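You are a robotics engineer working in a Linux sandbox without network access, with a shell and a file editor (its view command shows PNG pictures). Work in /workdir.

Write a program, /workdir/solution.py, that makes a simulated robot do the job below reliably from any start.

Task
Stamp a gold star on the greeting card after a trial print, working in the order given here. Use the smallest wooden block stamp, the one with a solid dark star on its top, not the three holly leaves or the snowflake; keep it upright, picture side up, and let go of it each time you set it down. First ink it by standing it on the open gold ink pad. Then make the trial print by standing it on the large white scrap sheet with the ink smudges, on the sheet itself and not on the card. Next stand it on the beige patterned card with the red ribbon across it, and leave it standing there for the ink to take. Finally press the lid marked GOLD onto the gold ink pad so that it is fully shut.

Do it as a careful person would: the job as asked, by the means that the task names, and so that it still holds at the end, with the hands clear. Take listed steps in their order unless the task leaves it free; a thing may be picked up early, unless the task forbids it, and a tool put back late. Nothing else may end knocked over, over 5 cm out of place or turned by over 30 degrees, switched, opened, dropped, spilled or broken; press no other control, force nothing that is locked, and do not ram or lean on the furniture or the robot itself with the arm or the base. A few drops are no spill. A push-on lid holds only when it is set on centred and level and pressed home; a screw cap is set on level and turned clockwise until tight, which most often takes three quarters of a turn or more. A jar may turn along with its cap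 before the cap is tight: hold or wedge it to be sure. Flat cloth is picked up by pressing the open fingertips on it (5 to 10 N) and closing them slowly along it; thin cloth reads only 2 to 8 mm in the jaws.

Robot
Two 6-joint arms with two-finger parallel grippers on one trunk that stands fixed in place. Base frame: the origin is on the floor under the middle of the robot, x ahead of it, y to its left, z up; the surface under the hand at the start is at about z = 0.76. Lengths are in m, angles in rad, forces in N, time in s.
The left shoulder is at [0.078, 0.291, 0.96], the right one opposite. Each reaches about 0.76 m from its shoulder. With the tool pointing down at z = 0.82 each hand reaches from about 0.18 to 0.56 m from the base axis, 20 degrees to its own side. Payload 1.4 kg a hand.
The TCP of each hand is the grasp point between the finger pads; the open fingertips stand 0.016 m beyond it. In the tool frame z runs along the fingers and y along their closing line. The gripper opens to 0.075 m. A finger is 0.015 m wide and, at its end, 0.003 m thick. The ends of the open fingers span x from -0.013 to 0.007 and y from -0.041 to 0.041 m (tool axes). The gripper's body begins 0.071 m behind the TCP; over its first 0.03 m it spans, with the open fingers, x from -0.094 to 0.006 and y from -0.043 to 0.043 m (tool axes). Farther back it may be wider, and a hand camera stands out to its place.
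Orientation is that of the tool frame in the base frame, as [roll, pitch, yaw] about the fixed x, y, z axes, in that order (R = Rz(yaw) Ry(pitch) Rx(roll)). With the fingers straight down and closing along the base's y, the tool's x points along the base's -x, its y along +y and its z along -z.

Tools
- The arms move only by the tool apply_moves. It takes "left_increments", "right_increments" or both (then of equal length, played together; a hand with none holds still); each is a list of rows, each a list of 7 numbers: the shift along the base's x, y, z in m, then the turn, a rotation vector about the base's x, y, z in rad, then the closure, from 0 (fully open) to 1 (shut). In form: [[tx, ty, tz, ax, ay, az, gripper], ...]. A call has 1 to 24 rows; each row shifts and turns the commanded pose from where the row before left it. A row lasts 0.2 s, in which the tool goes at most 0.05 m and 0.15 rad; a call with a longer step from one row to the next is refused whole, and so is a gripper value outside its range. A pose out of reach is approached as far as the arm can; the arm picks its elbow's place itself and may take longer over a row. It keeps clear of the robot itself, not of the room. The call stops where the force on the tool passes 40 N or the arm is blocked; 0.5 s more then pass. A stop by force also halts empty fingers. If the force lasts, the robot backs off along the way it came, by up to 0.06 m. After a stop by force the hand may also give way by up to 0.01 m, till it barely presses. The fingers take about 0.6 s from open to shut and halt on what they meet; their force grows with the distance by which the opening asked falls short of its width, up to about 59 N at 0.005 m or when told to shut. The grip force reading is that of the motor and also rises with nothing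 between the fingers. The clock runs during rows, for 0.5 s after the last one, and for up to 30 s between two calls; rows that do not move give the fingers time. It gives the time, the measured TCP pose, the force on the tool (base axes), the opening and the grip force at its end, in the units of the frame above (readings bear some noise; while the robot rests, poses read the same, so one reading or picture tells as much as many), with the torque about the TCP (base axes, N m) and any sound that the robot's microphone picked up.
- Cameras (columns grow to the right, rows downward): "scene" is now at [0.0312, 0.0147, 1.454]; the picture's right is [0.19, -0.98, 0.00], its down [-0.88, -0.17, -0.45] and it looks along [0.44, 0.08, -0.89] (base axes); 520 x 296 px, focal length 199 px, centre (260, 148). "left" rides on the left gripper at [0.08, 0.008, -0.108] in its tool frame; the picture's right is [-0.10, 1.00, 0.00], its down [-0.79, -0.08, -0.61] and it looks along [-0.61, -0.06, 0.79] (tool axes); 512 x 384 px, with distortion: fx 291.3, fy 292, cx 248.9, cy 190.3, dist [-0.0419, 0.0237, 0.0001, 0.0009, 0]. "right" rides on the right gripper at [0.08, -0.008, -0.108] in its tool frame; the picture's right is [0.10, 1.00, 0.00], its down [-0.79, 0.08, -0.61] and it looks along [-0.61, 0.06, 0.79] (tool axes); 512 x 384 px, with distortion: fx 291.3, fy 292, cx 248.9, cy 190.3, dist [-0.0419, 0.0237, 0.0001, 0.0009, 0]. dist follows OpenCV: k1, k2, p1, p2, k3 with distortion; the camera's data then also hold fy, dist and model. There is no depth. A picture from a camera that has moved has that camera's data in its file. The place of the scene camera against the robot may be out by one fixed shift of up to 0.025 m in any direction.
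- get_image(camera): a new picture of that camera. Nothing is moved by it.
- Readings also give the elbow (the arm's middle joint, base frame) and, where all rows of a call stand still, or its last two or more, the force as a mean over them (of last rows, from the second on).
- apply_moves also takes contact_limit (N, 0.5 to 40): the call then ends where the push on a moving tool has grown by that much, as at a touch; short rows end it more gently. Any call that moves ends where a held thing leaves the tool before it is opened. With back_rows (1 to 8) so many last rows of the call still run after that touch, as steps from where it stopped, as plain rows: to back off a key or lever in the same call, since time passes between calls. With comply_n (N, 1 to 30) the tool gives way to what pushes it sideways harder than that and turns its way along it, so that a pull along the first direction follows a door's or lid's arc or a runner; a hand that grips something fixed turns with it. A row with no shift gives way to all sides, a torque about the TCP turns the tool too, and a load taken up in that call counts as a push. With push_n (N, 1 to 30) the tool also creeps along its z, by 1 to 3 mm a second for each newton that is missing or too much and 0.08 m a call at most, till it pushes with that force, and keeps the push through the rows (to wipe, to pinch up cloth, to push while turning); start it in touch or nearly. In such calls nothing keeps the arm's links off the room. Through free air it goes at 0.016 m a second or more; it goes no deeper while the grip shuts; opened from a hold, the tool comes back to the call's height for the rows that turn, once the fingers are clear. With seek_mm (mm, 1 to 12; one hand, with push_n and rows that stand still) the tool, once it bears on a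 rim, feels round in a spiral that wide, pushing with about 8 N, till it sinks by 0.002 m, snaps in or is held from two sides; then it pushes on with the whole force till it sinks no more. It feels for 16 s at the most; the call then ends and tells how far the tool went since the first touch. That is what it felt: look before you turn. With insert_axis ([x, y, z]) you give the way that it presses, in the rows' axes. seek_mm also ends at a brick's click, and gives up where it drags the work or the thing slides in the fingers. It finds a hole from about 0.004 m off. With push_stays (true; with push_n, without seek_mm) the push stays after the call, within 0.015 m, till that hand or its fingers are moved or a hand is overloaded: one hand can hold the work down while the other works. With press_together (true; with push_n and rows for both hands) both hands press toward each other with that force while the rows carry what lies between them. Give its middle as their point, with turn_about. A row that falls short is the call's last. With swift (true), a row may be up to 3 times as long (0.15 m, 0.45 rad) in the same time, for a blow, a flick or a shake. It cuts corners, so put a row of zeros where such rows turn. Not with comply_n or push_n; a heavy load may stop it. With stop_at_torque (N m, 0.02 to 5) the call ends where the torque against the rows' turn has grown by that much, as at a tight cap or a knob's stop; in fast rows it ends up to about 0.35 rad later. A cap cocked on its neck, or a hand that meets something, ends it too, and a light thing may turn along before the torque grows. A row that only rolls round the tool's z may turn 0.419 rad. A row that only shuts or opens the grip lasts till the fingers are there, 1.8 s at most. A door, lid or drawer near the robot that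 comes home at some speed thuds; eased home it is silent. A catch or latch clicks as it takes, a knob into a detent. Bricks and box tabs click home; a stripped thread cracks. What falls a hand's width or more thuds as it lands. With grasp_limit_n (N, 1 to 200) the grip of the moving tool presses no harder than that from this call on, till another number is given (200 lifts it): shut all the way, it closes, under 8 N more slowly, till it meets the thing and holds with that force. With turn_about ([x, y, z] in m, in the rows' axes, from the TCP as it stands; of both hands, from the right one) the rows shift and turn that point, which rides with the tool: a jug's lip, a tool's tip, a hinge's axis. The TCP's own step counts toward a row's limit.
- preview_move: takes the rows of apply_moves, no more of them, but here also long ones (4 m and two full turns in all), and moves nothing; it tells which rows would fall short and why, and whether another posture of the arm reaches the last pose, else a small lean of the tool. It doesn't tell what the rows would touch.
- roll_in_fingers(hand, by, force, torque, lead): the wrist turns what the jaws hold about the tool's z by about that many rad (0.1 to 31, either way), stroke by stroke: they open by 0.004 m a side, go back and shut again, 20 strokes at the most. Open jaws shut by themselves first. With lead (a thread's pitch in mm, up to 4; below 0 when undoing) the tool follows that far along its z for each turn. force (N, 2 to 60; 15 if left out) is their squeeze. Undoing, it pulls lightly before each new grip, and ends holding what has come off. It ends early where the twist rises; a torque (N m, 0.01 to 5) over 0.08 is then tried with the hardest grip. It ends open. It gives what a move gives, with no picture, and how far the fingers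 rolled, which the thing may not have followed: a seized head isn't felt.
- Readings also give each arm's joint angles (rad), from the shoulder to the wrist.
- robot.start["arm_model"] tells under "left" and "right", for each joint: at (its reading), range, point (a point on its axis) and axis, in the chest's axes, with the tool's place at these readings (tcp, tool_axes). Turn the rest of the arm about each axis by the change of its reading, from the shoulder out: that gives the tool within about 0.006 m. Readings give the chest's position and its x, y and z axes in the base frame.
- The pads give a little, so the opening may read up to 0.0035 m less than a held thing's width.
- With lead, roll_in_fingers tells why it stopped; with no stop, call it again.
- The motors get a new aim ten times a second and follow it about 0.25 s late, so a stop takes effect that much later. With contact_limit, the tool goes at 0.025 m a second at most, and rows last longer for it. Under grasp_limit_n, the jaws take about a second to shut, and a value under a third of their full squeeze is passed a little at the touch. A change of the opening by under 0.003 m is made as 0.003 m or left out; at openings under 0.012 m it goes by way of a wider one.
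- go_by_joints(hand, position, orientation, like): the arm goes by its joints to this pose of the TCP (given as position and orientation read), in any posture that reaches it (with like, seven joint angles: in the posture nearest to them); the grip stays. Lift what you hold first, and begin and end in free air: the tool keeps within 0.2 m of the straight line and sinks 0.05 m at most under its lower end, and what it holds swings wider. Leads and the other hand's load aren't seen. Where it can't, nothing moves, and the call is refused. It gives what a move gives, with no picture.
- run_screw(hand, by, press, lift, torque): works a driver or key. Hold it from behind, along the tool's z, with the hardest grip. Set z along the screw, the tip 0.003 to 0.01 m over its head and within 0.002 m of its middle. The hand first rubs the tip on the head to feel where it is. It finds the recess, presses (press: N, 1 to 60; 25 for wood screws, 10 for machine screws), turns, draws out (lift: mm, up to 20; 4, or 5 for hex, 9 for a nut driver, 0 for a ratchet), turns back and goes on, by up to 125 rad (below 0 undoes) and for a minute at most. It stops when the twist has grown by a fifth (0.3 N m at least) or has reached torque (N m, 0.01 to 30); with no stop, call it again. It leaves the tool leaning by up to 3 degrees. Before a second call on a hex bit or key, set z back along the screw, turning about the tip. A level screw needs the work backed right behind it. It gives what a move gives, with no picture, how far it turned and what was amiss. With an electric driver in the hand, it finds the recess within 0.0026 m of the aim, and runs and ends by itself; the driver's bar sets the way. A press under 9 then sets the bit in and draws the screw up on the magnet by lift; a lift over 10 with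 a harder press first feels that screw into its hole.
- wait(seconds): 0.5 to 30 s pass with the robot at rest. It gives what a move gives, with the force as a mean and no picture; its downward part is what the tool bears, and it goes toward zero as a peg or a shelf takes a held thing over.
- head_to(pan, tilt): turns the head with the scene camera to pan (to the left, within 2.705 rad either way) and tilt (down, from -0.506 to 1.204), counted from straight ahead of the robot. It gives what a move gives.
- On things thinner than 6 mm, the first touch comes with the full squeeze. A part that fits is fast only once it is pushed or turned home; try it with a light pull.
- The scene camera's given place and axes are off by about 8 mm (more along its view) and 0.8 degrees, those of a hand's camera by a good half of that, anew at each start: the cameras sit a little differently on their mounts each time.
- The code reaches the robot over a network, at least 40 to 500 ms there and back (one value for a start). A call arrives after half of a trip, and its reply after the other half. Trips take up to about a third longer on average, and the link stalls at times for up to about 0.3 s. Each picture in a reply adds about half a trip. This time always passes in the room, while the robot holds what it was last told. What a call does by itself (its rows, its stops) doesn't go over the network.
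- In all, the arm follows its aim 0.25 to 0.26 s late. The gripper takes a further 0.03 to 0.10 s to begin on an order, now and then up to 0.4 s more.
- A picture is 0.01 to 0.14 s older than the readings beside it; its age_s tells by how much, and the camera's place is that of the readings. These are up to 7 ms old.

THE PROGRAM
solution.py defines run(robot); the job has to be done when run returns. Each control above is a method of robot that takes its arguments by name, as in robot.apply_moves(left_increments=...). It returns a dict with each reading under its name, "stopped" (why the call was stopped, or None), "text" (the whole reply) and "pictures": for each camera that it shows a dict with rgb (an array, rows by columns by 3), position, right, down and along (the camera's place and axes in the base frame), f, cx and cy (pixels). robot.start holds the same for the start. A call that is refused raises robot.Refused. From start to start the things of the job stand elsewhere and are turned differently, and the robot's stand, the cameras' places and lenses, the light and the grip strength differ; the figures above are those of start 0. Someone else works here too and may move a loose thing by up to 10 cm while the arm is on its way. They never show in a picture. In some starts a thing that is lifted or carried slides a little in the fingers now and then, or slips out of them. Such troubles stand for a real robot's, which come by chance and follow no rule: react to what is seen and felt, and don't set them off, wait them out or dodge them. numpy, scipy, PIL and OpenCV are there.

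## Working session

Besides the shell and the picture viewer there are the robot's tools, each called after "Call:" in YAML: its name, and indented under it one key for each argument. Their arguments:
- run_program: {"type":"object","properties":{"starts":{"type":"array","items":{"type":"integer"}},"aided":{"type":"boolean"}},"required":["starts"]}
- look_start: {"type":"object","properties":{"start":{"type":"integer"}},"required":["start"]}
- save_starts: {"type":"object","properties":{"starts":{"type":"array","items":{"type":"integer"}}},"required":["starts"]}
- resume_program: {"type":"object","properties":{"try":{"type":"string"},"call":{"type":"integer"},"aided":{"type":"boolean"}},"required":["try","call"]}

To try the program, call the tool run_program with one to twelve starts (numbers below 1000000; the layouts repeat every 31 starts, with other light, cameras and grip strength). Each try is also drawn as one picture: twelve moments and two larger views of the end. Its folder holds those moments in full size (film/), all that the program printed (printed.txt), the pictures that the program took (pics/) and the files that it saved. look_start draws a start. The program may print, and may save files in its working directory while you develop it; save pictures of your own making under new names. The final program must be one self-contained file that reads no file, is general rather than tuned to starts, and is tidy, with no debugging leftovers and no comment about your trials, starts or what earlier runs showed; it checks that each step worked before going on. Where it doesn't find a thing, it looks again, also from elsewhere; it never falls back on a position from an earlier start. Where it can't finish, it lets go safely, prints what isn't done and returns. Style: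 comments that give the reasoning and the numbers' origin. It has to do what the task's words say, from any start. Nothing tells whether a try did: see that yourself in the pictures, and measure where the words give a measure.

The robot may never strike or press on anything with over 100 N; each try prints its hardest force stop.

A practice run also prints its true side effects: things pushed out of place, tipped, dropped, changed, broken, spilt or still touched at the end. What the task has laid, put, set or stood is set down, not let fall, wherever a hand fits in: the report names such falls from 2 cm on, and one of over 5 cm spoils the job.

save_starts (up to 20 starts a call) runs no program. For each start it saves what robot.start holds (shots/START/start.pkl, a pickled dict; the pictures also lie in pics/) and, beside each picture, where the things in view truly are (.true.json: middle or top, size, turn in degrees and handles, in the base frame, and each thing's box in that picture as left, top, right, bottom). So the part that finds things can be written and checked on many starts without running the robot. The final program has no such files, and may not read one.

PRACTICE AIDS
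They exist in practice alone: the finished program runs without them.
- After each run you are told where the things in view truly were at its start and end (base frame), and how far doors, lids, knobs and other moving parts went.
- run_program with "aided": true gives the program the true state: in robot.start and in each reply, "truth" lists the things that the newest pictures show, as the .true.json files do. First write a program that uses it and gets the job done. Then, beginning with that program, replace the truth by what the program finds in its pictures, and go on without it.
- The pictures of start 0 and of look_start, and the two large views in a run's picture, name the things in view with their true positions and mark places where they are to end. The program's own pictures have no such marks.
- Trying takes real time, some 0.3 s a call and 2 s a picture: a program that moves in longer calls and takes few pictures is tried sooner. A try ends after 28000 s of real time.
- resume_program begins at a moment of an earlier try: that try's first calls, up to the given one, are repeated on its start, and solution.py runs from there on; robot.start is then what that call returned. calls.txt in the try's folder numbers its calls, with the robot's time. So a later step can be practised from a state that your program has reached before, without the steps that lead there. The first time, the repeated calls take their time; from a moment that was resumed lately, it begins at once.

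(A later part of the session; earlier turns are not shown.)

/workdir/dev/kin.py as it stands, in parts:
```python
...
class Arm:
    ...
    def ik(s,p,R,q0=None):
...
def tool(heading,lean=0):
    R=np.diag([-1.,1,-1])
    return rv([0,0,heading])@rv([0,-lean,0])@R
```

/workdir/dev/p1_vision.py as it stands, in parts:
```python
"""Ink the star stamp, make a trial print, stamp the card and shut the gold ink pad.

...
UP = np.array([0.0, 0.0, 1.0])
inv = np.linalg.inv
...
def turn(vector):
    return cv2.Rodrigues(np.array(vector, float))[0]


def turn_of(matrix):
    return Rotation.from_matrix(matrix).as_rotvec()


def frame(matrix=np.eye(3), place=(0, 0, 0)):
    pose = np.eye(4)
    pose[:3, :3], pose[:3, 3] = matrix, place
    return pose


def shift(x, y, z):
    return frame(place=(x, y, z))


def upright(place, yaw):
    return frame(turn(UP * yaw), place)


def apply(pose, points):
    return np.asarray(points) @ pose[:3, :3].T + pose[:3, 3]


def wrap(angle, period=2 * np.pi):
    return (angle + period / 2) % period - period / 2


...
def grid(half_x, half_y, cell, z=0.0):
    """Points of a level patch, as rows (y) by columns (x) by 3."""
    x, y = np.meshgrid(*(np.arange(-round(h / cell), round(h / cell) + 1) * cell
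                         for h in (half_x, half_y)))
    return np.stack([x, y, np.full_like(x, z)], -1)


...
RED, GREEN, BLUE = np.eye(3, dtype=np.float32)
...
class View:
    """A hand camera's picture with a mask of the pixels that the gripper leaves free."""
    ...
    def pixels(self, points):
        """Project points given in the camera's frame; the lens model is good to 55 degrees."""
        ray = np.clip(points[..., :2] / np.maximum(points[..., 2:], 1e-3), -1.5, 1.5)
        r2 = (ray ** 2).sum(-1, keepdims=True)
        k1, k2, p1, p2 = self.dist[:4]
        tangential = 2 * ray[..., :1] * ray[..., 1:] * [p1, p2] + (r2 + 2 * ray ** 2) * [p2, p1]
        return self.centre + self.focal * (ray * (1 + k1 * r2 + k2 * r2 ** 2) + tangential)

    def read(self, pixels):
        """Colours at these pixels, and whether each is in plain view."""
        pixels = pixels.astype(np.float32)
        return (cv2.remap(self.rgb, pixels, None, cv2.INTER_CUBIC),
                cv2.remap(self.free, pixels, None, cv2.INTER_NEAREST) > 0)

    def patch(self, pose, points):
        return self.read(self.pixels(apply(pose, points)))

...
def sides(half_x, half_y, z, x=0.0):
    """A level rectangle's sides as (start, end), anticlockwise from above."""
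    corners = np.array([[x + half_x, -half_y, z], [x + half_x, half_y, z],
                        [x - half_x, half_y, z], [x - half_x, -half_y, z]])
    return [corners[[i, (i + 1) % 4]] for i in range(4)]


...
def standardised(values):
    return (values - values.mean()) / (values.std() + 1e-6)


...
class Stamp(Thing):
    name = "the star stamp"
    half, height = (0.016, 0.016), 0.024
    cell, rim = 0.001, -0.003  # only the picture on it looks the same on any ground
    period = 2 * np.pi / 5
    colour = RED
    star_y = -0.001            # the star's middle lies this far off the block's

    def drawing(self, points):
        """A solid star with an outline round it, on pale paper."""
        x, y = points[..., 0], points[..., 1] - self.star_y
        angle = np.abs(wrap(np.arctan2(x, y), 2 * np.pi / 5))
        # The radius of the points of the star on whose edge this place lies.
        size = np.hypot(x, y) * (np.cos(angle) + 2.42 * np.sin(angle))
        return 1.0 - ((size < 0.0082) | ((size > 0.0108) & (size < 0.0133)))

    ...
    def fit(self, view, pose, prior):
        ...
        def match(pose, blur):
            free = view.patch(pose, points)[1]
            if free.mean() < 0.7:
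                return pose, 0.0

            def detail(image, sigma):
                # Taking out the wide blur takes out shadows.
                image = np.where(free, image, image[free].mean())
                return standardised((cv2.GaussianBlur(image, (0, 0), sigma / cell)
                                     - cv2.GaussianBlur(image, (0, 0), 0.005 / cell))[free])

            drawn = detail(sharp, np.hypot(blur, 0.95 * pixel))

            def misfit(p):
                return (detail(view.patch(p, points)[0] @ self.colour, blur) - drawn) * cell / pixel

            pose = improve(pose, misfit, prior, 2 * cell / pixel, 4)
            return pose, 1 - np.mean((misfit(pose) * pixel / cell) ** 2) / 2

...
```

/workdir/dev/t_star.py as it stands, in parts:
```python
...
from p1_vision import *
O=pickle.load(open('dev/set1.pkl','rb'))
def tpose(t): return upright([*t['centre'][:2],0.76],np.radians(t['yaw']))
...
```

View /workdir/view/a.png

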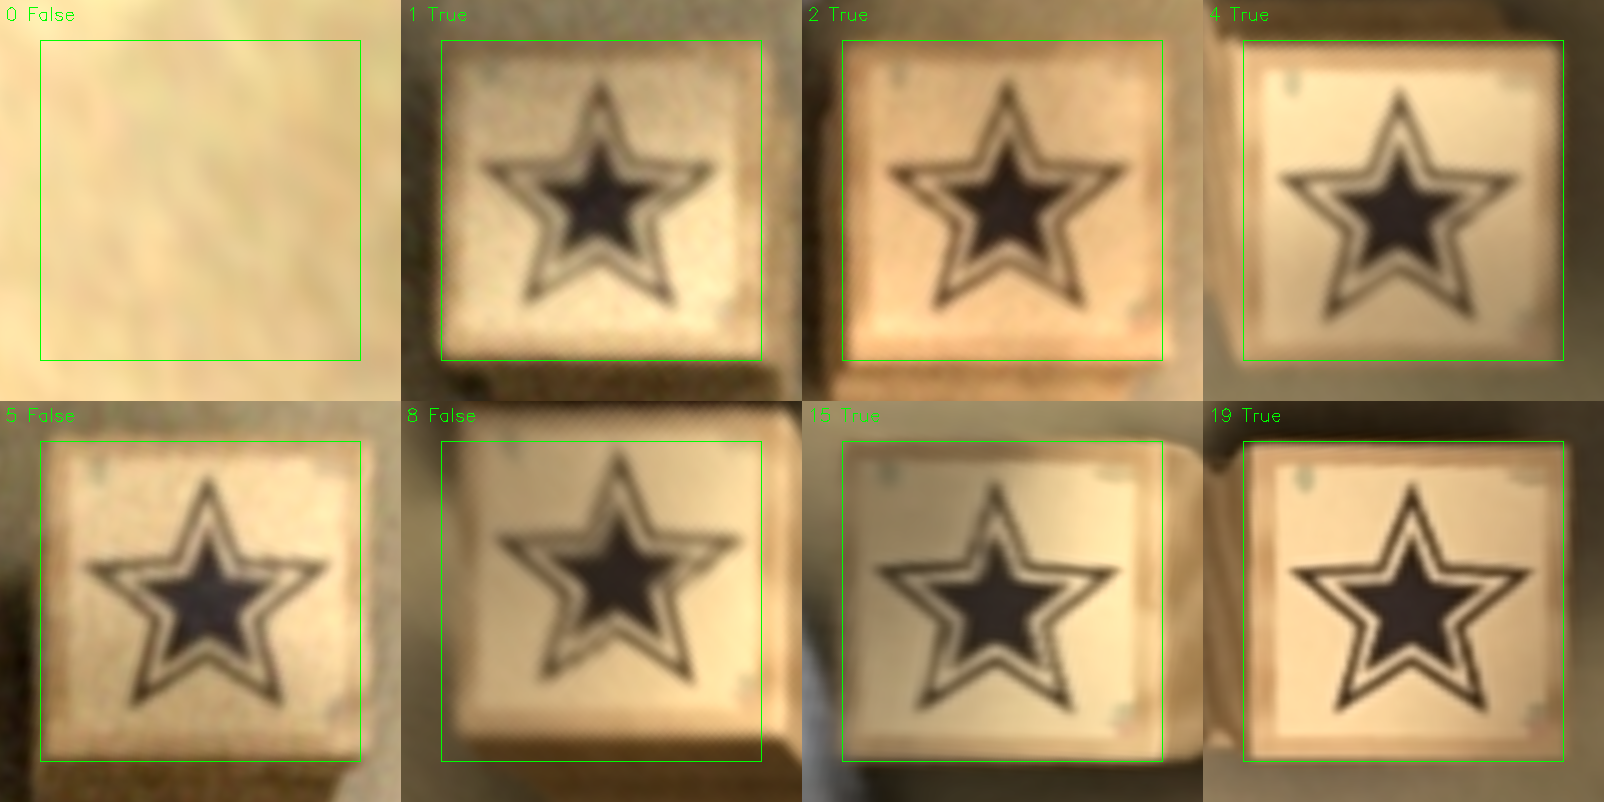

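```bash
cd /workdir && cat > dev/t_star2.py <<'E'
import sys,pickle,time; sys.path.insert(0,'dev')
from p1_vision import *
from scipy.optimize import least_squares
np.set_printoptions(precision=3,suppress=True,linewidth=170)
O=pickle.load(open('dev/set1.pkl','rb'))
def tpose(t): return upright([*t['centre'][:2],0.76],np.radians(t['yaw']))
cell=0.0002
P=grid(0.013,0.013,cell,0.024)
def draw(P,a,fa,b,fb,c,fc):
    x,y=P[...,0]*1e3,P[...,1]*1e3+0.9
    ang=np.abs(wrap(np.arctan2(x,y),2*np.pi/5));r=np.hypot(x,y)
    def ins(R,f): return np.clip(0.5+(R-r*(np.cos(ang)+f*np.sin(ang)))/np.hypot(1,f)/0.2,0,1)
    return 1-(ins(a,fa)+ins(c,fc)-ins(b,fb))
for s,k in [(1,5),(2,5),(4,5),(15,5),(19,5),(19,4),(15,4),(2,4)]:
    o=O[s][k];v=View(o['pic']);T=o['Tc']@tpose(o['T']['star stamp'])
    def det(i): return standardised(i-cv2.GaussianBlur(i,(0,0),25))
    def res(p):
        im=v.patch(T@upright([p[0]*1e-3,p[1]*1e-3,0],p[2]),P)[0]@RED
        d=cv2.GaussianBlur(draw(P,*p[4:]),(0,0),p[3]*5)
        return (det(im.astype(float))-det(d)).ravel()
    def jac(p):
        r=res(p);return np.array([(res(p+d)-r)/d.sum() for d in np.diag([.05,.05,.005]+[.02]*7)]).T
    r=least_squares(res,[0,0,0,0.6,7.8,2.4,10,2.4,12.7,2.4],jac,max_nfev=20)
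    print(s,k,r.x,np.sqrt(np.mean(r.fun**2)).round(3),'px',(np.linalg.norm(T[:3,3])/v.focal[0]*1e3).round(2))
E
python3 dev/t_star2.py
```

```text
1 5 [-0.197  0.454 -0.009  0.72   7.705  2.812 10.792  2.627 12.655  2.588] 0.233 px 0.7
2 5 [ 0.54   0.209  0.011  0.666  8.03   2.864 10.81   2.544 12.916  2.534] 0.184 px 0.72
4 5 [-0.406 -0.647 -0.002  0.62   7.66   2.61  10.851  2.588 12.861  2.59 ] 0.216 px 0.7
15 5 [-0.604  0.209 -0.007  0.529  7.854  2.598 10.865  2.597 13.037  2.598] 0.31 px 0.61
19 5 [ 0.789  0.078 -0.003  0.394  7.806  2.574 10.631  2.551 12.902  2.59 ] 0.183 px 0.65
19 4 [ 0.192 -0.151 -0.004  0.494  8.014  2.599 10.743  2.611 13.026  2.571] 0.176 px 0.77
15 4 [-0.508  0.491 -0.008  0.62   7.893  2.563 10.705  2.608 12.936  2.531] 0.247 px 0.72
2 4 [ 0.049  0.441  0.006  0.746  7.857  2.804 10.744  2.671 12.838  2.63 ] 0.173 px 0.84
```

```bash
cd /workdir && python3 - <<'E'
s=open('dev/p1_vision.py').read()
s=s.replace("star_y = -0.001 ","star_y = -0.0009").replace("2.42 * np.sin","2.6 * np.sin").replace("(size < 0.0082) | ((size > 0.0108) & (size < 0.0133))","(size < 0.00785) | ((size > 0.01075) & (size < 0.0129))").replace("np.hypot(blur, 0.95 * pixel)","np.hypot(blur, 0.8 * pixel)")
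open('dev/p1_vision.py','w').write(s)
E
cat > dev/t_pad.py <<'E'
import sys,pickle,time; sys.path.insert(0,'dev')
from p1_vision import *
O=pickle.load(open('dev/set1.pkl','rb'))
def tpose(t): return upright([*t['centre'][:2],0.76],np.radians(t['yaw']))
ims=[]
for s,k in [(19,8),(15,8),(19,10),(19,7),(15,10),(19,5)]:
    o=O[s][k];good=o['sc']>180 and o['sc']>0.7*o['n']
    v=View(o['pic']);T=o['Tc']@tpose(o['T']['gold ink pad'])
    c=v.pixels(apply(T,[0,0,0.008]));Z=3;h=88
    M=np.array([[Z,0,-(c[0]-h)*Z],[0,Z,-(c[1]-h)*Z]])
    im=cv2.warpAffine(o['pic']['rgb'],M,(2*h*Z,2*h*Z),flags=cv2.INTER_CUBIC).astype(float)
    im=np.clip(im/np.percentile(im,99.5)*255,0,255).astype(np.uint8)[...,::-1].copy()
    for (hx,hy,z),col in [((.048,.034,0),(255,0,0)),((.048,.034,.007),(255,255,0)),((.0445,.0305,.012),(0,255,0)),((.04,.026,.0155),(0,0,255))]:
        for a in sides(hx,hy,z):
            p=v.pixels(apply(T,a[0]))@M[:,:2].T+M[:,2];cv2.circle(im,tuple(int(round(x)) for x in p),1,col,-1)
    cv2.putText(im,'%d %s'%(s,good),(5,20),0,0.6,(0,255,0))
    ims.append(im)
cv2.imwrite('view/a.png',np.vstack([np.hstack(ims[:3]),np.hstack(ims[3:6])]))
E
python3 dev/t_pad.py
```

```text
(no output)
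```

View /workdir/view/a.png

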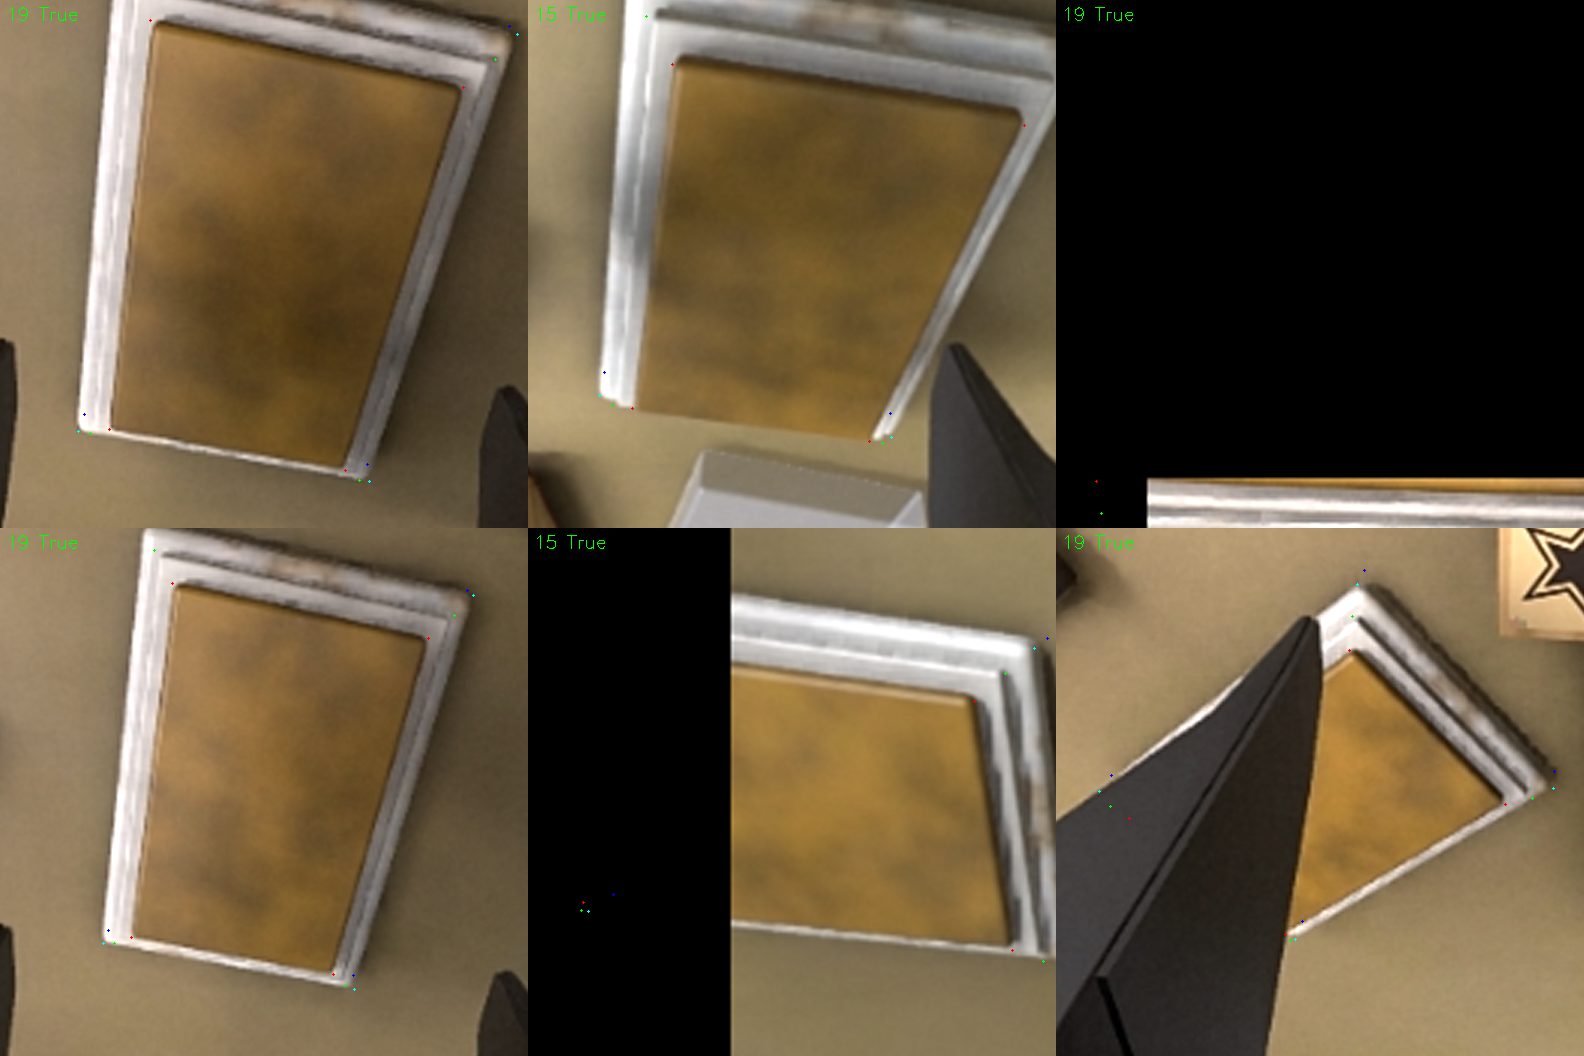

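```bash
cd /workdir && cat > dev/t_lag.py <<'E'
import sys,pickle; sys.path.insert(0,'dev')
from kin import *
np.set_printoptions(precision=1,suppress=True,linewidth=170)
for s in (0,1,2,4,5,8,15,19):
    L=pickle.load(open(f'runs/005_start{s}/log.pkl','rb'))
    arm=Arm(L[0]['arm_model']['right'],np.array(L[0]['chest position']))
    qp=np.array(L[0]['right_joint angles']);D=[];G=[]
    for r in L:
        if r.get('hand')!='right': continue
        q=np.array(r['right_joint angles'])
        qr,_=arm.ik(np.array(r['right_position']),Rot.from_euler('xyz',r['right_orientation']).as_matrix(),q)
        qc,_=arm.ik(*r['cmd'],q)
        D.append((qc-qr)[arm.idx]*1000);G.append((q-qp)[arm.idx]*1000);qp=q
        if s==0: print(D[-1],G[-1],r['right_ft_force'])
    D=np.array(D);G=np.array(G)
    print(s,'pos',np.array([np.median(D[G[:,j]>30,j]) for j in range(6)]),'neg',np.array([np.median(D[G[:,j]<-30,j]) for j in range(6)]))
E
python3 dev/t_lag.py 2>/dev/null
```

```text
[ -9.9 -10.4  20.5  -8.3  -2.5 -11.9] [ -75. -154.   17.  131.    0.  -74.] [4.4, -1.8, 2.0]
[  4.2  15.6 -18.1  11.6  -5.2   7.1] [1134.   30.   89.   46.  -82. 1123.] [-6.9, -3.7, -2.8]
[ -0.1  10.4 -10.3   4.9   6.   -0.7] [  -3.  291. -394.  -49.   65.    3.] [-7.4, -4.0, -2.3]
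[ 2.2  6.4  3.5 17.9  6.5 -9.2] [ 393.  206. -356.  127.   -2.  -94.] [-6.3, -7.2, -3.2]
[ 0.6 -2.2 11.5  1.5  7.1  6.5] [-594.  250. -154. -230.   92.  204.] [-13.8, -2.7, -2.0]
[  0.3 -21.   -1.3  -2.6   6.4   4.2] [   0.   14.  184. -159.    0.    0.] [10.0, 3.8, 0.3]
[  1.7 -18.8   1.4   7.   -7.1  -4.1] [ 285. -220.  200.  -17.  -40. -321.] [9.0, 5.7, 1.4]
[  0.2  -4.3  26.8  -7.5   3.1 -10.3] [   92.    91.  -122.   174.   -49. -1293.] [2.0, 1.1, 1.1]
[ -0.8   5.6  16.2 -10.3   2.8 -11.2] [   0.   19.  117. -133.    0.    0.] [-0.1, 0.0, 1.6]
[  0.5 -16.4   1.4   2.4   1.7   2.2] [ 107. -344.  457.  -87.    2.  216.] [6.1, 4.4, -0.3]
[ -0.9  22.4 -11.2   4.6   2.    0.8] [   3.   30.  110. -167.    0.    4.] [2.7, 1.8, 0.3]
[ 2.8 11.   3.2 -0.4  5.3  3.4] [ 134.  385. -778.  392.   -3. 1106.] [-7.8, -11.3, -1.5]
[  4.6 -12.    1.3  14.6  -6.4   1.1] [ -677. -1040.  1035.    14.    10.   -75.] [4.5, 2.5, 2.2]
0 pos [ 1.9 10.4  1.3 -0.4  6.5  5. ] neg [  0.6 -14.2   3.5   2.   -5.2  -9.2]
1 pos [ 2.4 13.8  4.1  6.4  7.7  3.4] neg [  1.3  -8.3 -13.9  -3.   -4.4  -7.4]
2 pos [ 1.9 12.6  4.1  6.2  3.7  5. ] neg [ -2.2  -9.4 -11.6  -4.4  -5.2  -6.8]
4 pos [ 3.  10.   5.6  5.8  3.3  2.3] neg [-4.4 -6.5 -4.  -2.6  0.2 -5.5]
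5 pos [ 2.9 12.9  5.7  9.7  4.8  5.9] neg [ -2.2  -9.1 -19.5  -1.7  -7.1  -3.1]
8 pos [ 1.6 10.9 -0.7  7.9  4.1  6.5] neg [-8.6 -8.3 -7.6  2.1 -9.3 -7.5]
15 pos [ 6.1 11.1  5.7  3.6  7.8  7. ] neg [-4.1 -8.5 -6.2 -1.2 -8.1 -2.7]
19 pos [ 1.1 10.8  1.4 10.2  6.8  2.5] neg [ -4.2  -7.8 -15.5  -2.8  -8.3  -7.6]
```

```bash
cd /workdir && cat > dev/t_reach.py <<'E'
import sys,pickle,json,glob; sys.path.insert(0,'dev')
from kin import *
np.set_printoptions(precision=2,suppress=True,linewidth=170)
Ls={}
for s in range(31):
    d=pickle.load(open(f'shots/{s}/start.pkl','rb'))
    T={}
    for f in glob.glob(f'shots/{s}/pics/*.true.json'):
        j=json.load(open(f)); j=j if isinstance(j,list) else j.get('things',j)
        for t in j: T[t['name']]=t
    Ls[s]=T
    arms={h:Arm(d['arm_model'][h],np.array(d['chest position'])) for h in('right','left')}
    pad=T['gold ink pad'];sh=np.array(T['scrap card sheet']['centre'][:2]);st=T.get('star stamp')
    lid=np.array(T['gold ink pad lid']['centre'][:2]) if 'gold ink pad lid' in T else sh+[-0.034,-0.216]
    def el(h,xy,z,hd,lean):
        R=tool(hd,np.radians(lean));q,e=arms[h].ik(np.r_[xy,z]-R@[0.002,0,0.016],R)
        return q[3] if e<1e-3 and abs(q[6])<2 else 0
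    o=[]
    for lean in(0,10,20):
        o.append(max(min(el('right',pad['centre'][:2],z,np.radians(pad['yaw'])+k*np.pi,lean) for z in(0.77,0.80)) for k in(0,1)))
    o2=[max(el('right',st['centre'][:2],0.77,np.radians(st['yaw'])+k*np.pi/2,lean) for k in range(4)) for lean in (0,10,20)] if st else 0
    o3=[el('right',lid,0.765,np.pi/2,lean) for lean in (0,10,20)]
    print(s,'pad',pad['centre'][:2],pad['yaw'],np.array(o),'stamp',st and st['centre'][:2],np.array(o2),'lid',np.array(o3),'sheet',sh,np.array(d['chest position']))
pickle.dump(Ls,open('dev/layouts.pkl','wb'))
E
python3 dev/t_reach.py
```

```text
0 pad [0.462, -0.063] 97.0 [1.33 1.2  1.33] stamp [0.544, -0.174] [1.01 0.94 1.33] lid [1.61 1.77 1.91] sheet [0.4  0.15] [-0.   -0.    0.96]
1 pad [0.496, -0.112] 23.0 [0.55 1.13 1.47] stamp [0.374, -0.236] [2.13 2.1  2.3 ] lid [1.79 1.92 2.03] sheet [0.4 0.1] [-0.    0.    0.96]
2 pad [0.552, -0.104] 63.0 [0.   0.   0.93] stamp [0.437, -0.154] [1.79 1.66 1.88] lid [1.36 1.53 1.67] sheet [0.45 0.15] [0.   0.   0.96]
3 pad [0.43, -0.07] 90.0 [1.25 1.43 1.58] stamp [0.369, -0.163] [2.1  2.02 2.21] lid [1.81 1.97 2.12] sheet [0.35 0.15] [-0.   -0.    0.96]
4 pad [0.495, -0.075] -13.0 [0.39 0.98 1.29] stamp [0.445, -0.174] [1.66 1.66 1.91] lid [1.61 1.77 1.91] sheet [0.4  0.15] [-0.   -0.    0.96]
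5 pad [0.441, -0.052] -113.0 [0.96 1.29 1.55] stamp [0.338, -0.103] [2.08 2.01 2.2 ] lid [1.6  1.79 1.97] sheet [0.35 0.2 ] [ 0.   -0.    0.96]
6 pad [0.543, -0.084] -9.0 [0.   0.   0.97] stamp [0.512, -0.169] [0.95 1.21 1.48] lid [1.36 1.53 1.67] sheet [0.45 0.15] [-0.    0.    0.96]
7 pad [0.48, -0.02] 90.0 [0.   0.81 1.08] stamp [0.498, -0.097] [1.25 1.11 1.43] lid [1.38 1.59 1.76] sheet [0.4 0.2] [-0.    0.    0.96]
8 pad [0.52, -0.062] 93.0 [0.87 0.6  0.87] stamp [0.603, -0.165] [0.   0.   0.74] lid [1.36 1.53 1.67] sheet [0.45 0.15] [-0.    0.    0.96]
9 pad [0.43, -0.12] 90.0 [1.7  1.59 1.69] stamp [0.434, -0.221] [1.84 1.79 2.02] lid [2.   2.13 2.24] sheet [0.35 0.1 ] [0.   0.   0.96]
10 pad [0.484, -0.055] 73.0 [0.46 0.99 1.28] stamp [0.462, -0.169] [1.69 1.55 1.78] lid [1.61 1.77 1.91] sheet [0.4  0.15] [ 0.   -0.    0.96]
11 pad [0.526, -0.076] -89.0 [0.89 0.62 0.89] stamp [0.403, -0.185] [1.76 1.9  2.08] lid [1.61 1.77 1.91] sheet [0.4  0.15] [-0.    0.    0.96]
12 pad [0.511, -0.184] -105.0 [1.37 1.21 1.37] stamp [0.39, -0.199] [2.04 1.98 2.19] lid [1.79 1.92 2.03] sheet [0.4 0.1] [-0.   -0.    0.96]
13 pad [0.468, -0.102] 103.0 [1.37 1.3  1.36] stamp [0.472, -0.213] [1.35 1.56 1.75] lid [1.79 1.92 2.03] sheet [0.4 0.1] [-0.    0.    0.96]
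14 pad [0.493, -0.053] -14.0 [0.   0.89 1.21] stamp [0.445, -0.156] [1.43 1.62 1.82] lid [1.61 1.77 1.91] sheet [0.4  0.15] [0.   0.   0.96]
15 pad [0.557, -0.079] -3.0 [0.   0.   0.83] stamp [0.577, -0.158] [0.   0.   0.92] lid [1.36 1.53 1.67] sheet [0.45 0.15] [-0.    0.    0.96]
16 pad [0.425, -0.112] 116.0 [1.59 1.59 1.58] stamp [0.357, -0.229] [2.2  2.17 2.37] lid [1.99 2.12 2.24] sheet [0.35 0.1 ] [-0.   -0.    0.96]
17 pad [0.493, -0.109] 71.0 [0.81 1.14 1.38] stamp [0.392, -0.167] [1.91 1.92 2.14] lid [1.61 1.77 1.91] sheet [0.4  0.15] [-0.   -0.    0.96]
18 pad [0.508, -0.129] 86.0 [1.24 1.09 1.24] stamp [0.449, -0.212] [1.69 1.7  1.94] lid [1.79 1.92 2.03] sheet [0.4 0.1] [-0.   -0.    0.96]
19 pad [0.422, -0.089] 8.0 [1.25 1.53 1.78] stamp [0.331, -0.117] [2.15 2.07 2.26] lid [1.6  1.79 1.97] sheet [0.35 0.2 ] [ 0.   -0.    0.96]
20 pad [0.501, -0.059] -75.0 [0.96 0.85 0.96] stamp [0.434, -0.187] [1.8  1.75 1.97] lid [1.61 1.77 1.91] sheet [0.4  0.15] [ 0.   -0.    0.96]
21 pad [0.542, -0.063] 46.0 [0.   0.   0.94] stamp [0.401, -0.174] [1.98 1.89 2.09] lid [1.36 1.53 1.67] sheet [0.45 0.15] [-0.    0.    0.96]
22 pad [0.554, -0.061] -140.0 [0.   0.   0.81] stamp [0.495, -0.173] [1.41 1.35 1.63] lid [1.36 1.53 1.67] sheet [0.45 0.15] [-0.   -0.    0.96]
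23 pad [0.425, -0.011] 27.0 [0.75 1.21 1.53] stamp [0.407, -0.113] [1.75 1.72 1.96] lid [1.6  1.79 1.97] sheet [0.35 0.2 ] [0.   0.   0.96]
24 pad [0.506, -0.07] 92.0 [1.06 0.86 1.05] stamp [0.583, -0.17] [0. 0. 1.] lid [1.36 1.53 1.67] sheet [0.45 0.15] [ 0.   -0.    0.96]
25 pad [0.48, -0.07] 90.0 [1.27 1.09 1.27] stamp [0.432, -0.172] [1.78 1.73 1.96] lid [1.61 1.77 1.91] sheet [0.4  0.15] [ 0.   -0.    0.96]
26 pad [0.494, -0.072] 47.0 [0.   0.98 1.35] stamp [0.461, -0.168] [1.68 1.56 1.79] lid [1.61 1.77 1.91] sheet [0.4  0.15] [-0.    0.    0.96]
27 pad [0.477, -0.036] -12.0 [0.   0.94 1.24] stamp [0.548, -0.125] [0.   0.68 1.14] lid [1.38 1.59 1.76] sheet [0.4 0.2] [-0.    0.    0.96]
28 pad [0.501, -0.081] 28.0 [0.   0.96 1.35] stamp [0.499, -0.176] [1.41 1.33 1.62] lid [1.61 1.77 1.91] sheet [0.4  0.15] [ 0.   -0.    0.96]
29 pad [0.481, -0.079] -69.0 [1.16 1.13 1.16] stamp [0.438, -0.177] [1.73 1.7  1.94] lid [1.61 1.77 1.91] sheet [0.4  0.15] [-0.   -0.    0.96]
30 pad [0.483, -0.097] -14.0 [0.82 1.18 1.44] stamp [0.5, -0.183] [1.37 1.34 1.63] lid [1.79 1.92 2.03] sheet [0.4 0.1] [ 0.   -0.    0.96]
```

```bash
cd /workdir && python3 - <<'E'
import pickle,numpy as np
np.set_printoptions(precision=3,suppress=True,linewidth=170)
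Ls=pickle.load(open('dev/layouts.pkl','rb'))
A={}
for s,T in Ls.items():
    for n,t in T.items():
        if 'foot_top_z' in t: A.setdefault(n,[]).append(t['centre'][:2]+[t['foot_top_z'][1]]+t['size'][:2])
for n,a in sorted(A.items(),key=lambda x:-np.max(np.array(x[1])[:,2])):
    a=np.array(a)
    if a[:,2].max()>0.772: print(n,len(a),'x',a[:,0].min(),a[:,0].max(),'y',a[:,1].min(),a[:,1].max(),'top',a[:,2].max(),a[0,3:])
P=[]
for s in range(31):
    d=pickle.load(open(f'shots/{s}/start.pkl','rb'));P.append(np.r_[d['left_position'],d['right_position'],d['left_orientation'],d['right_orientation']])
P=np.array(P);print(P.min(0),P.max(0));print(P[:12,:6])
print(d['arm_model']['right'])
E
```

```text
embossing machine 9 x 0.475 0.575 y -0.645 -0.545 top 0.937 [0.23 0.43]
clear plastic tray 16 x 0.38 0.48 y 0.337 0.437 top 0.791 [0.105 0.17 ]
white foam tape roll 28 x 0.336 0.436 y 0.331 0.431 top 0.788 [0.062 0.062]
grey sanding block 23 x 0.419 0.519 y 0.32 0.42 top 0.785 [0.07  0.055]
stamping platform 5 x 0.52 0.57 y -0.34 -0.24 top 0.785 [0.16 0.17]
star stamp 31 x 0.331 0.603 y -0.236 -0.097 top 0.784 [0.032 0.032]
snowflake stamp 5 x 0.565 0.615 y -0.2 -0.1 top 0.784 [0.045 0.045]
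holly stamp 7 x 0.54 0.64 y -0.02 0.08 top 0.784 [0.04 0.04]
brown ink pad lid 25 x 0.3 0.4 y -0.465 -0.365 top 0.779 [0.096 0.068]
red ink pad lid 31 x 0.285 0.385 y -0.37 -0.27 top 0.779 [0.096 0.068]
greeting cling stamp 6 x 0.525 0.575 y -0.34 -0.24 top 0.778 [0.066 0.036]
navy eraser block 28 x 0.307 0.407 y 0.32 0.42 top 0.776 [0.028 0.028]
black foam stamping mat 10 x 0.395 0.495 y 0.335 0.435 top 0.776 [0.096 0.128]
gold ink pad 31 x 0.422 0.557 y -0.184 -0.011 top 0.775 [0.096 0.068]
brown ink pad 22 x 0.3 0.4 y -0.465 -0.365 top 0.775 [0.096 0.068]
red ink pad 29 x 0.285 0.385 y -0.37 -0.27 top 0.775 [0.096 0.068]
square stamp block 5 x 0.56 0.61 y -0.115 -0.015 top 0.773 [0.06 0.06]
[ 0.258  0.073  0.941  0.24  -0.551  0.941 -3.141 -0.016 -3.142 -3.133 -0.003 -3.142] [ 0.368  0.222  1.003  0.367 -0.087  1.018  3.142  0.014  3.142  3.138  0.009  3.142]
[[ 0.295  0.158  0.998  0.331 -0.525  0.943]
 [ 0.314  0.109  0.98   0.329 -0.218  0.941]
 [ 0.361  0.156  0.941  0.355 -0.174  0.942]
 [ 0.313  0.111  0.976  0.317 -0.101  0.941]
 [ 0.258  0.09   1.002  0.308 -0.128  0.987]
 [ 0.285  0.172  1.003  0.321 -0.087  0.942]
 [ 0.319  0.105  0.942  0.264 -0.464  0.999]
 [ 0.33   0.212  0.978  0.356 -0.487  0.941]
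 [ 0.301  0.146  0.966  0.297 -0.152  0.998]
 [ 0.264  0.073  0.997  0.24  -0.485  0.968]
 [ 0.357  0.172  0.942  0.266 -0.461  0.965]
 [ 0.352  0.18   0.942  0.262 -0.462  1.009]]
{'at': [-0.64734, 0.07522, 0.0, 1.76191, 1.298, 1.58232, -0.6449], 'range': [[-2.58309, 3.01942], [-1.53589, 2.05949], [0.0, 0.0], [0.03491, 3.05433], [-1.53589, 1.53589], [0.03491, 3.10669], [-2.05949, 2.05949]], 'point': [[0.06, -0.3, -0.0409], [0.076, -0.312, 0.0], [0.076, -0.312, 0.0], [0.0918, -0.324, 0.2633], [0.2929, -0.4761, 0.2567], [0.3248, -0.5002, 0.1829], [0.2932, -0.4769, 0.1474]], 'axis': [[0.0, 0.0, 1.0], [0.6031, 0.7977, 0.0], [0.0, 0.0, 0.0], [0.6031, 0.7977, 0.0], [0.6031, 0.7977, 0.0], [-0.7977, 0.6031, -0.0066], [-0.0017, -0.0132, -0.9999]], 'slides': [False, False, False, False, False, False, False], 'tcp': [0.249, -0.4785, 0.0165], 'tool_axes': [[-1.0, 0.0025, 0.0017], [0.0025, 0.9999, -0.0132], [-0.0017, -0.0132, -0.9999]]}
```

```bash
cd /workdir && cat > dev/p2_arm.py <<'E'


# ---------------------------------------------------------------- the arms

TIPS = np.array([0.002, 0.0, 0.016])  # middle between the fingertips' ends, in the tool frame


def stance(tips, heading, lean):
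    """The tool's pose with its fingertips at this place. The camera looks along `heading`, and
    `lean` tips the fingers from straight down toward it, which adds to the reach."""
    return frame(turn(UP * heading) @ turn([0, -lean, 0]) @ np.diag([-1, 1, -1]), tips) @ shift(*-TIPS)


def heading_of(pose):
    return np.arctan2(-pose[0, 1], pose[1, 1])


def tilt_of(pose):
    return np.arccos(np.clip(pose[2, 2], -1, 1))


def raised(pose, by):
    return shift(0, 0, by) @ pose


class Arm:
    """Kinematics from the robot's own arm model, to tell beforehand what is in easy reach."""

    def __init__(self, model, chest):
        self.joints = [i for i, (low, high) in enumerate(model["range"]) if high > low]
        self.at, self.range, self.points, self.axes = (
            np.array(model[key])[self.joints] for key in ("at", "range", "point", "axis"))
        self.points += chest
        self.tool = frame(Rotation.from_matrix(np.transpose(model["tool_axes"])).as_matrix(),
                          np.add(model["tcp"], chest))
        self.range[2, 0] = 0.24  # the elbow is straight here, and is not to bend the other way

    def forward(self, angles):
        """The tool's pose and its Jacobian."""
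        pose, points, axes = np.eye(4), [], []
        for point, axis, angle in zip(self.points, self.axes, angles - self.at):
            points.append(apply(pose, point))
            axes.append(pose[:3, :3] @ axis)
            pose = pose @ frame(turn(axis * angle), point) @ shift(*-point)
        pose = pose @ self.tool
        return pose, np.hstack([np.cross(axes, pose[:3, 3] - points), axes]).T

    def bearing(self, pose):
        """Direction from the shoulder to a pose."""
        x, y, _ = pose[:3, 3] - self.points[0]
        return np.arctan2(y, x)

    def solve(self, pose):
        """Joint angles for a pose with the fingers about down, or None."""
        bearing = self.bearing(pose)
        angles = np.array([bearing, 0.7, 1.4, 1.1, np.pi / 2, wrap(bearing - heading_of(pose))])
        for _ in range(25):
            here, jacobian = self.forward(angles)
            off = np.r_[pose[:3, 3] - here[:3, 3], turn_of(pose[:3, :3] @ here[:3, :3].T)]
            if np.linalg.norm(off) < 2e-4:
                return angles
            step = np.linalg.solve(jacobian.T @ jacobian + 1e-5 * np.eye(6), jacobian.T @ off)
            angles = np.clip(angles + step * min(1, 0.5 / np.abs(step).max()), *self.range.T)
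        return None

    def ease(self, pose):
        """How far the joints are from their ends in this pose; below 0, out of reach."""
        angles = self.solve(pose)
        return -1.0 if angles is None else np.abs(angles[:, None] - self.range).min()


class Hand:
    """One arm with its gripper and camera. `pose` is the tool's read pose, corrected by the tilt
    and height that the camera last measured over the table."""

    def __init__(self, robot, side):
        self.robot, self.side = robot, side
        self.arm = Arm(robot.start["arm_model"][side], robot.start["chest position"])
        self.closure = 0.0
        self.sag = np.zeros(3)  # a turn in axes that swing with the arm, as the joints' errors do
        self.drop = 0.0
        self.gauged = False
        self.note(robot.start)
        picture = robot.start["pictures"][side]
        axes = Rotation.from_matrix(np.c_[picture["right"], picture["down"], picture["along"]])
        self.mount = inv(self.read) @ frame(axes.as_matrix(), picture["position"])

    def note(self, reply):
        matrix = Rotation.from_euler("xyz", reply[self.side + "_orientation"]).as_matrix()
        self.read = frame(matrix, reply[self.side + "_position"])
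        self.opening = reply[self.side + "_width"]
        self.reply = reply

    def corrected(self, pose, sign=1):
        sag = turn(UP * self.arm.bearing(pose)) @ self.sag
        return frame(turn(sign * sag) @ pose[:3, :3], pose[:3, 3] - sign * self.drop * UP)

    @property
    def pose(self):
        return self.corrected(self.read)

    @property
    def camera(self):
        return self.pose @ self.mount

    def play(self, steps, **options):
        """Send steps of (shift, turn), 24 rows to a call."""
        rows = [[*map(float, step), self.closure] for step in steps]
        for first in range(0, len(rows), 24):
            self.note(self.robot.apply_moves(**{self.side + "_increments": rows[first:first + 24]}, **options))
            if self.reply["stopped"]:
                return

    def glide(self, target, pace=0.028, **options):
        """Move straight by the difference between the target and where the tool is, easing in and
        out. The heading goes round the way that the wrist allows: never through 'toward the shoulder'."""
        goal, bearing = self.corrected(target, -1), self.arm.bearing
        swing = np.diff([bearing(p) + wrap(heading_of(p) - bearing(p)) for p in (self.read, goal)])[0]
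        rest = turn_of(turn(UP * -swing) @ goal[:3, :3] @ self.read[:3, :3].T)
        way = goal[:3, 3] - self.read[:3, 3]
        # Easing makes the longest row 1.57 times the mean one, which is within 0.05 m and 0.15 rad.
        count = int(max(np.linalg.norm(way) / pace, (abs(swing) + np.linalg.norm(rest)) / 0.09)) + 1
        shares = (1 - np.cos(np.linspace(0, np.pi, count + 1))) / 2
        turns = [turn(UP * swing * share) @ turn(rest * share) for share in shares]
        self.play([np.r_[way * share, turn_of(after @ before.T)]
                   for share, before, after in zip(np.diff(shares), turns, turns[1:])], **options)
E
cat > dev/x1.py <<'E'


def run(robot):
    np.set_printoptions(precision=1,suppress=True,linewidth=170)
    L,R=Hand(robot,'left'),Hand(robot,'right')
    L.glide(stance([0.25,0.33,0.97],0,0))
    R.glide(stance([0.28,R.pose[1,3],0.98],0,0))
    R.glide(stance([0.3,-0.15,0.95],0,0))
    rng=np.random.default_rng(1)
    for P,h,l in [([0.37,-0.07,0.82],1.57,0),([0.55,-0.08,0.82],0.3,0.35)]:
        T=stance(P,h,l);R.glide(T)
        for mode in (0,1):
          for k in range(3):
            T=shift(*rng.uniform(-0.003,0.003,2),-0.004)@T if k else stance(P,h,l)
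            o=[]
            for i in range(9):
                e=apply(T,TIPS)-apply(R.pose,TIPS)
                o.append(str(e*1000))
                if np.linalg.norm(e[:2])<0.0004 and abs(e[2])<0.001: break
                if mode==0 or i==0: R.glide(T,0.004)
                else:
                    w=np.cross(-UP,e)/0.2
                    R.play([np.r_[e,w]])
            print(mode,' '.join(o),np.degrees(turn_of(T[:3,:3]@R.pose[:3,:3].T)),R.reply['right_ft_force'])
E
cat > dev/build.sh <<'E'
#!/bin/bash
# usage: build.sh parts...
cd /workdir; cat dev/p1_vision.py dev/p2_arm.py "$@" > solution.py; python3 -c "import ast;ast.parse(open('solution.py').read())"
E
chmod +x dev/build.sh; dev/build.sh dev/x1.py
```

```text
(no output)
```

Call:
run_program:
  starts: [15]
  aided: true

```text
start 15: the program ran to its end; ended at 107 s after 94 calls; force stops 0; side effects: none; picture: runs/006_start15/film.png
truly, at the start (base frame, m): star stamp middle [0.577, -0.158, 0.772], turned -114.0 degrees; gold ink pad middle [0.557, -0.079, 0.768], turned -3.0 degrees; scrap card sheet middle [0.454, 0.146, 0.76], turned 88.0 degrees; acetate card front middle [0.455, 0.181, 0.761], turned 43.0 degrees; brown ink pad lid middle [0.4, -0.415, 0.773], turned 178.0 degrees; brown ink pad middle [0.4, -0.415, 0.768], turned 178.0 degrees; embossing machine crank middle [0.575, -0.456, 0.906], turned to 0.0 degrees (shut 0.0, open 360.0); red ink pad lid middle [0.385, -0.32, 0.773], turned 92.0 degrees; red ink pad middle [0.385, -0.32, 0.768], turned 92.0 degrees; embossing machine roller middle [0.575, -0.595, 0.824], turned to 0.0 degrees (shut 0.0, open 360.0); embossing machine middle [0.575, -0.595, 0.849], turned 90.0 degrees; navy eraser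 block middle [0.407, 0.37, 0.77], turned 76.0 degrees; white foam tape roll middle [0.436, 0.381, 0.782], turned 77.0 degrees; gold ink pad lid middle [0.42, -0.07, 0.766], turned 90.0 degrees; clear plastic tray middle [0.48, 0.387, 0.775], turned 76.0 degrees; grey sanding block middle [0.519, 0.37, 0.78], turned 78.0 degrees
truly, at the end (base frame, m): star stamp middle [0.577, -0.158, 0.772], turned -114.0 degrees; gold ink pad middle [0.557, -0.079, 0.768], turned -3.0 degrees; scrap card sheet middle [0.454, 0.146, 0.76], turned 88.0 degrees; acetate card front middle [0.455, 0.181, 0.761], turned 43.0 degrees; square stamp block middle [0.66, -0.065, 0.766], turned 81.0 degrees; gold ink pad lid middle [0.42, -0.07, 0.766], turned 90.0 degrees; snowflake stamp middle [0.665, -0.15, 0.772], turned 102.0 degrees; holly stamp middle [0.64, 0.03, 0.772], turned 90.0 degrees; green ink pad middle [0.745, -0.045, 0.768], turned 96.0 degrees; stamping platform lid middle [0.62, -0.29, 0.78], turned to -0.2 degrees (shut 0.0, open 115.0); stamping platform middle [0.62, -0.29, 0.772], turned 90.0 degrees; greeting cling stamp middle [0.625, -0.29, 0.775], turned 90.0 degrees; green ink pad lid middle [0.76, -0.155, 0.766], turned 86.0 degrees; navy eraser block middle [0.407, 0.37, 0.77], turned 76.0 degrees; felt ink blender middle [0.768, -0.25, 0.793], turned 90.0 degrees; white foam tape roll middle [0.436, 0.381, 0.782], turned 77.0 degrees
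truly, parts that move: embossing machine crank turns from 0 (shut) to 360 (open) degrees: 0 at the start, 0 to 0 on the way, 0 at the end; embossing machine roller turns from 0 (shut) to 360 (open) degrees: 0 at the start, 0 to 0 on the way, 0 at the end; seal press lever turns from 24 (shut) to 0 (open) degrees: 24 at the start, 24 to 24 on the way, 24 at the end; stamping platform lid turns from 0 (shut) to 115 (open) degrees: -0.2 at the start, -0.2 to -0.2 on the way, -0.2 at the end
0 [-2.2  2.7 -2.5] [ 0.1 -1.4  0.9] [-0.7 -0.9  0.6] [ 0.8 -0.3  0.5] [ 0.9  0.6 -0.1] [-1.7 -1.6  0. ] [-0.2 -0.5 -0.3] [0.6 0.3 0.3] [1.  0.2 1.1] [ 0.2 -0.2  0.1] [0.3, 1.2, -0.1]
0 [ 1.   3.2 -2.9] [-0.4  0.9 -2.6] [-1.3 -0.3 -0.9] [-0.3 -0.4 -0.7] [-0.7 -0.5 -0.8] [-1.2 -0.6 -0.4] [ 0.5 -0.4  1.1] [0.5 1.5 1.8] [1.3 0.7 1.4] [-0.1 -0.  -0. ] [3.2, 2.3, -0.6]
0 [-2.2  2.9 -2.4] [-0.6  0.3 -1.7] [ 1.1  0.6 -1.8] [-0.5 -0.5 -1.2] [-1.6 -1.4 -1. ] [0.  0.1 0.8] [-0. -0. -0.] [0.7, 1.8, 1.7]
1 [ 2.1 -5.3  8.8] [ 3.1 -0.8  8. ] [3.4 2.9 2.9] [-1.2 -1.  -0.6] [-1.7 -1.7 -2.2] [ 1.   0.3 -2.5] [-2.1 -1.4 -1.8] [-0.4 -0.2 -1.8] [-0.5  0.2 -0.6] [ 0.4  0.4 -0. ] [0.3, 1.5, 1.2]
1 [-0.9  0.3 -3. ] [-1.3  0.3 -1.9] [-0.1  0.2 -0.2] [0.1 0.  0. ] [-0.9, -0.5, 1.1]
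1 [ 1.8 -0.4 -4.2] [ 1.8  0.8 -0.4] [-1.  -0.6  0.3] [0.2 1.  3.1] [ 0.8 -0.1  0.9] [-1.  -0.3 -1. ] [-1.5 -0.2 -0.9] [ 2.1  1.3 -0.2] [-1.3 -1.1  0.3] [-0.2 -0.3  0.1] [-1.0, -0.1, -0.8]
0 [ 1.  -1.9 -6.3] [-1.1 -1.  -3.7] [0.2 0.6 3.2] [-0.1  0.5  3.2] [0.7 0.9 3. ] [1.7 0.1 2.9] [-1.9  0.8  0.3] [-0.2  0.5  1. ] [ 0.  -0.2  1.1] [ 0.  -0.2  0.1] [11.6, 5.8, -0.6]
0 [ 0.6 -2.9 -2.7] [ 1.7 -1.   1.2] [0.9 0.2 0.9] [ 0.6  0.1 -0.5] [ -5.   -0.7 -10.5] [ 0.8  0.1 -2. ] [ 0.5 -0.8 -1.3] [-0.3  0.6  2. ] [0.7 0.5 6.5] [ 0.2 -0.7  0.1] [12.3, 5.4, -1.1]
0 [3.1 1.1 1.1] [1.3 0.8 1.2] [1.  0.7 0. ] [-2.4 -0.4 -1.6] [ 0.1 -0.1 -2.3] [-0.4  0.2 -2.4] [-1.3 -1.  -1.5] [ 0.7  0.5 -1.5] [ 0.8  0.1 -1.5] [-0.1  0.1 -0.1] [0.1, -0.5, -0.3]
1 [-1.7  1.7  6. ] [-2.1  1.1  3.1] [-0.3  2.3 -0.3] [-3.3 -1.1 -4.3] [ 1.5 -0.  -0.1] [-0.3 -1.   3.3] [1.6 0.6 3.6] [ 0.8  0.3 -0.3] [ 0.9  0.1 -0.3] [-0.4 -0.8  0. ] [-4.3, -2.9, -1.1]
1 [-0.7  1.3 -0.2] [0.4 0.3 2.5] [ 0.1 -0.6  0.5] [ 0.9 -0.4  0.6] [-0.8 -1.3 -2.5] [-1.2  0.4 -3.2] [-0.1 -0.5  0.5] [-0.1 -0.4  0.6] [-0.3  0.6  0.6] [ 0.4 -0.2  0.2] [3.4, 1.9, -0.2]
1 [-0.3 -0.1 -2.2] [ 0.1 -0.4 -0.1] [ 0.1 -0.2 -0.1] [14.2, 6.0, 0.2]
```

```bash
cd /workdir && cat > dev/x1.py <<'E'


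def run(robot):
    import pickle
    np.set_printoptions(precision=1,suppress=True,linewidth=170)
    L,R=Hand(robot,'left'),Hand(robot,'right')
    L.glide(stance([0.25,0.33,0.97],0,0))
    R.glide(stance([0.28,R.pose[1,3],0.98],0,0))
    R.glide(stance([0.3,-0.15,0.95],0,0))
    T=stance([0.5,-0.08,0.84],0.3,0.2);out={}
    for j in range(6):
        R.glide(T);q0=R.arm.solve(R.read);c=0;o=[]
        st=[0.002,0.003,0.003,0.002,0.002,0.002][j]
        for d in [1]*12+[-1]*22+[1]*14:
            J=R.arm.forward(q0+np.eye(6)[j]*c)[1]
            R.play([J[:,j]*d*st]);c+=d*st
            o.append(np.r_[c,R.arm.solve(R.read)-q0,R.reply['right_ft_force']])
        out[j]=np.array(o)
    pickle.dump(out,open('out.pkl','wb'))
E
dev/build.sh dev/x1.py
```

```text
(no output)
```

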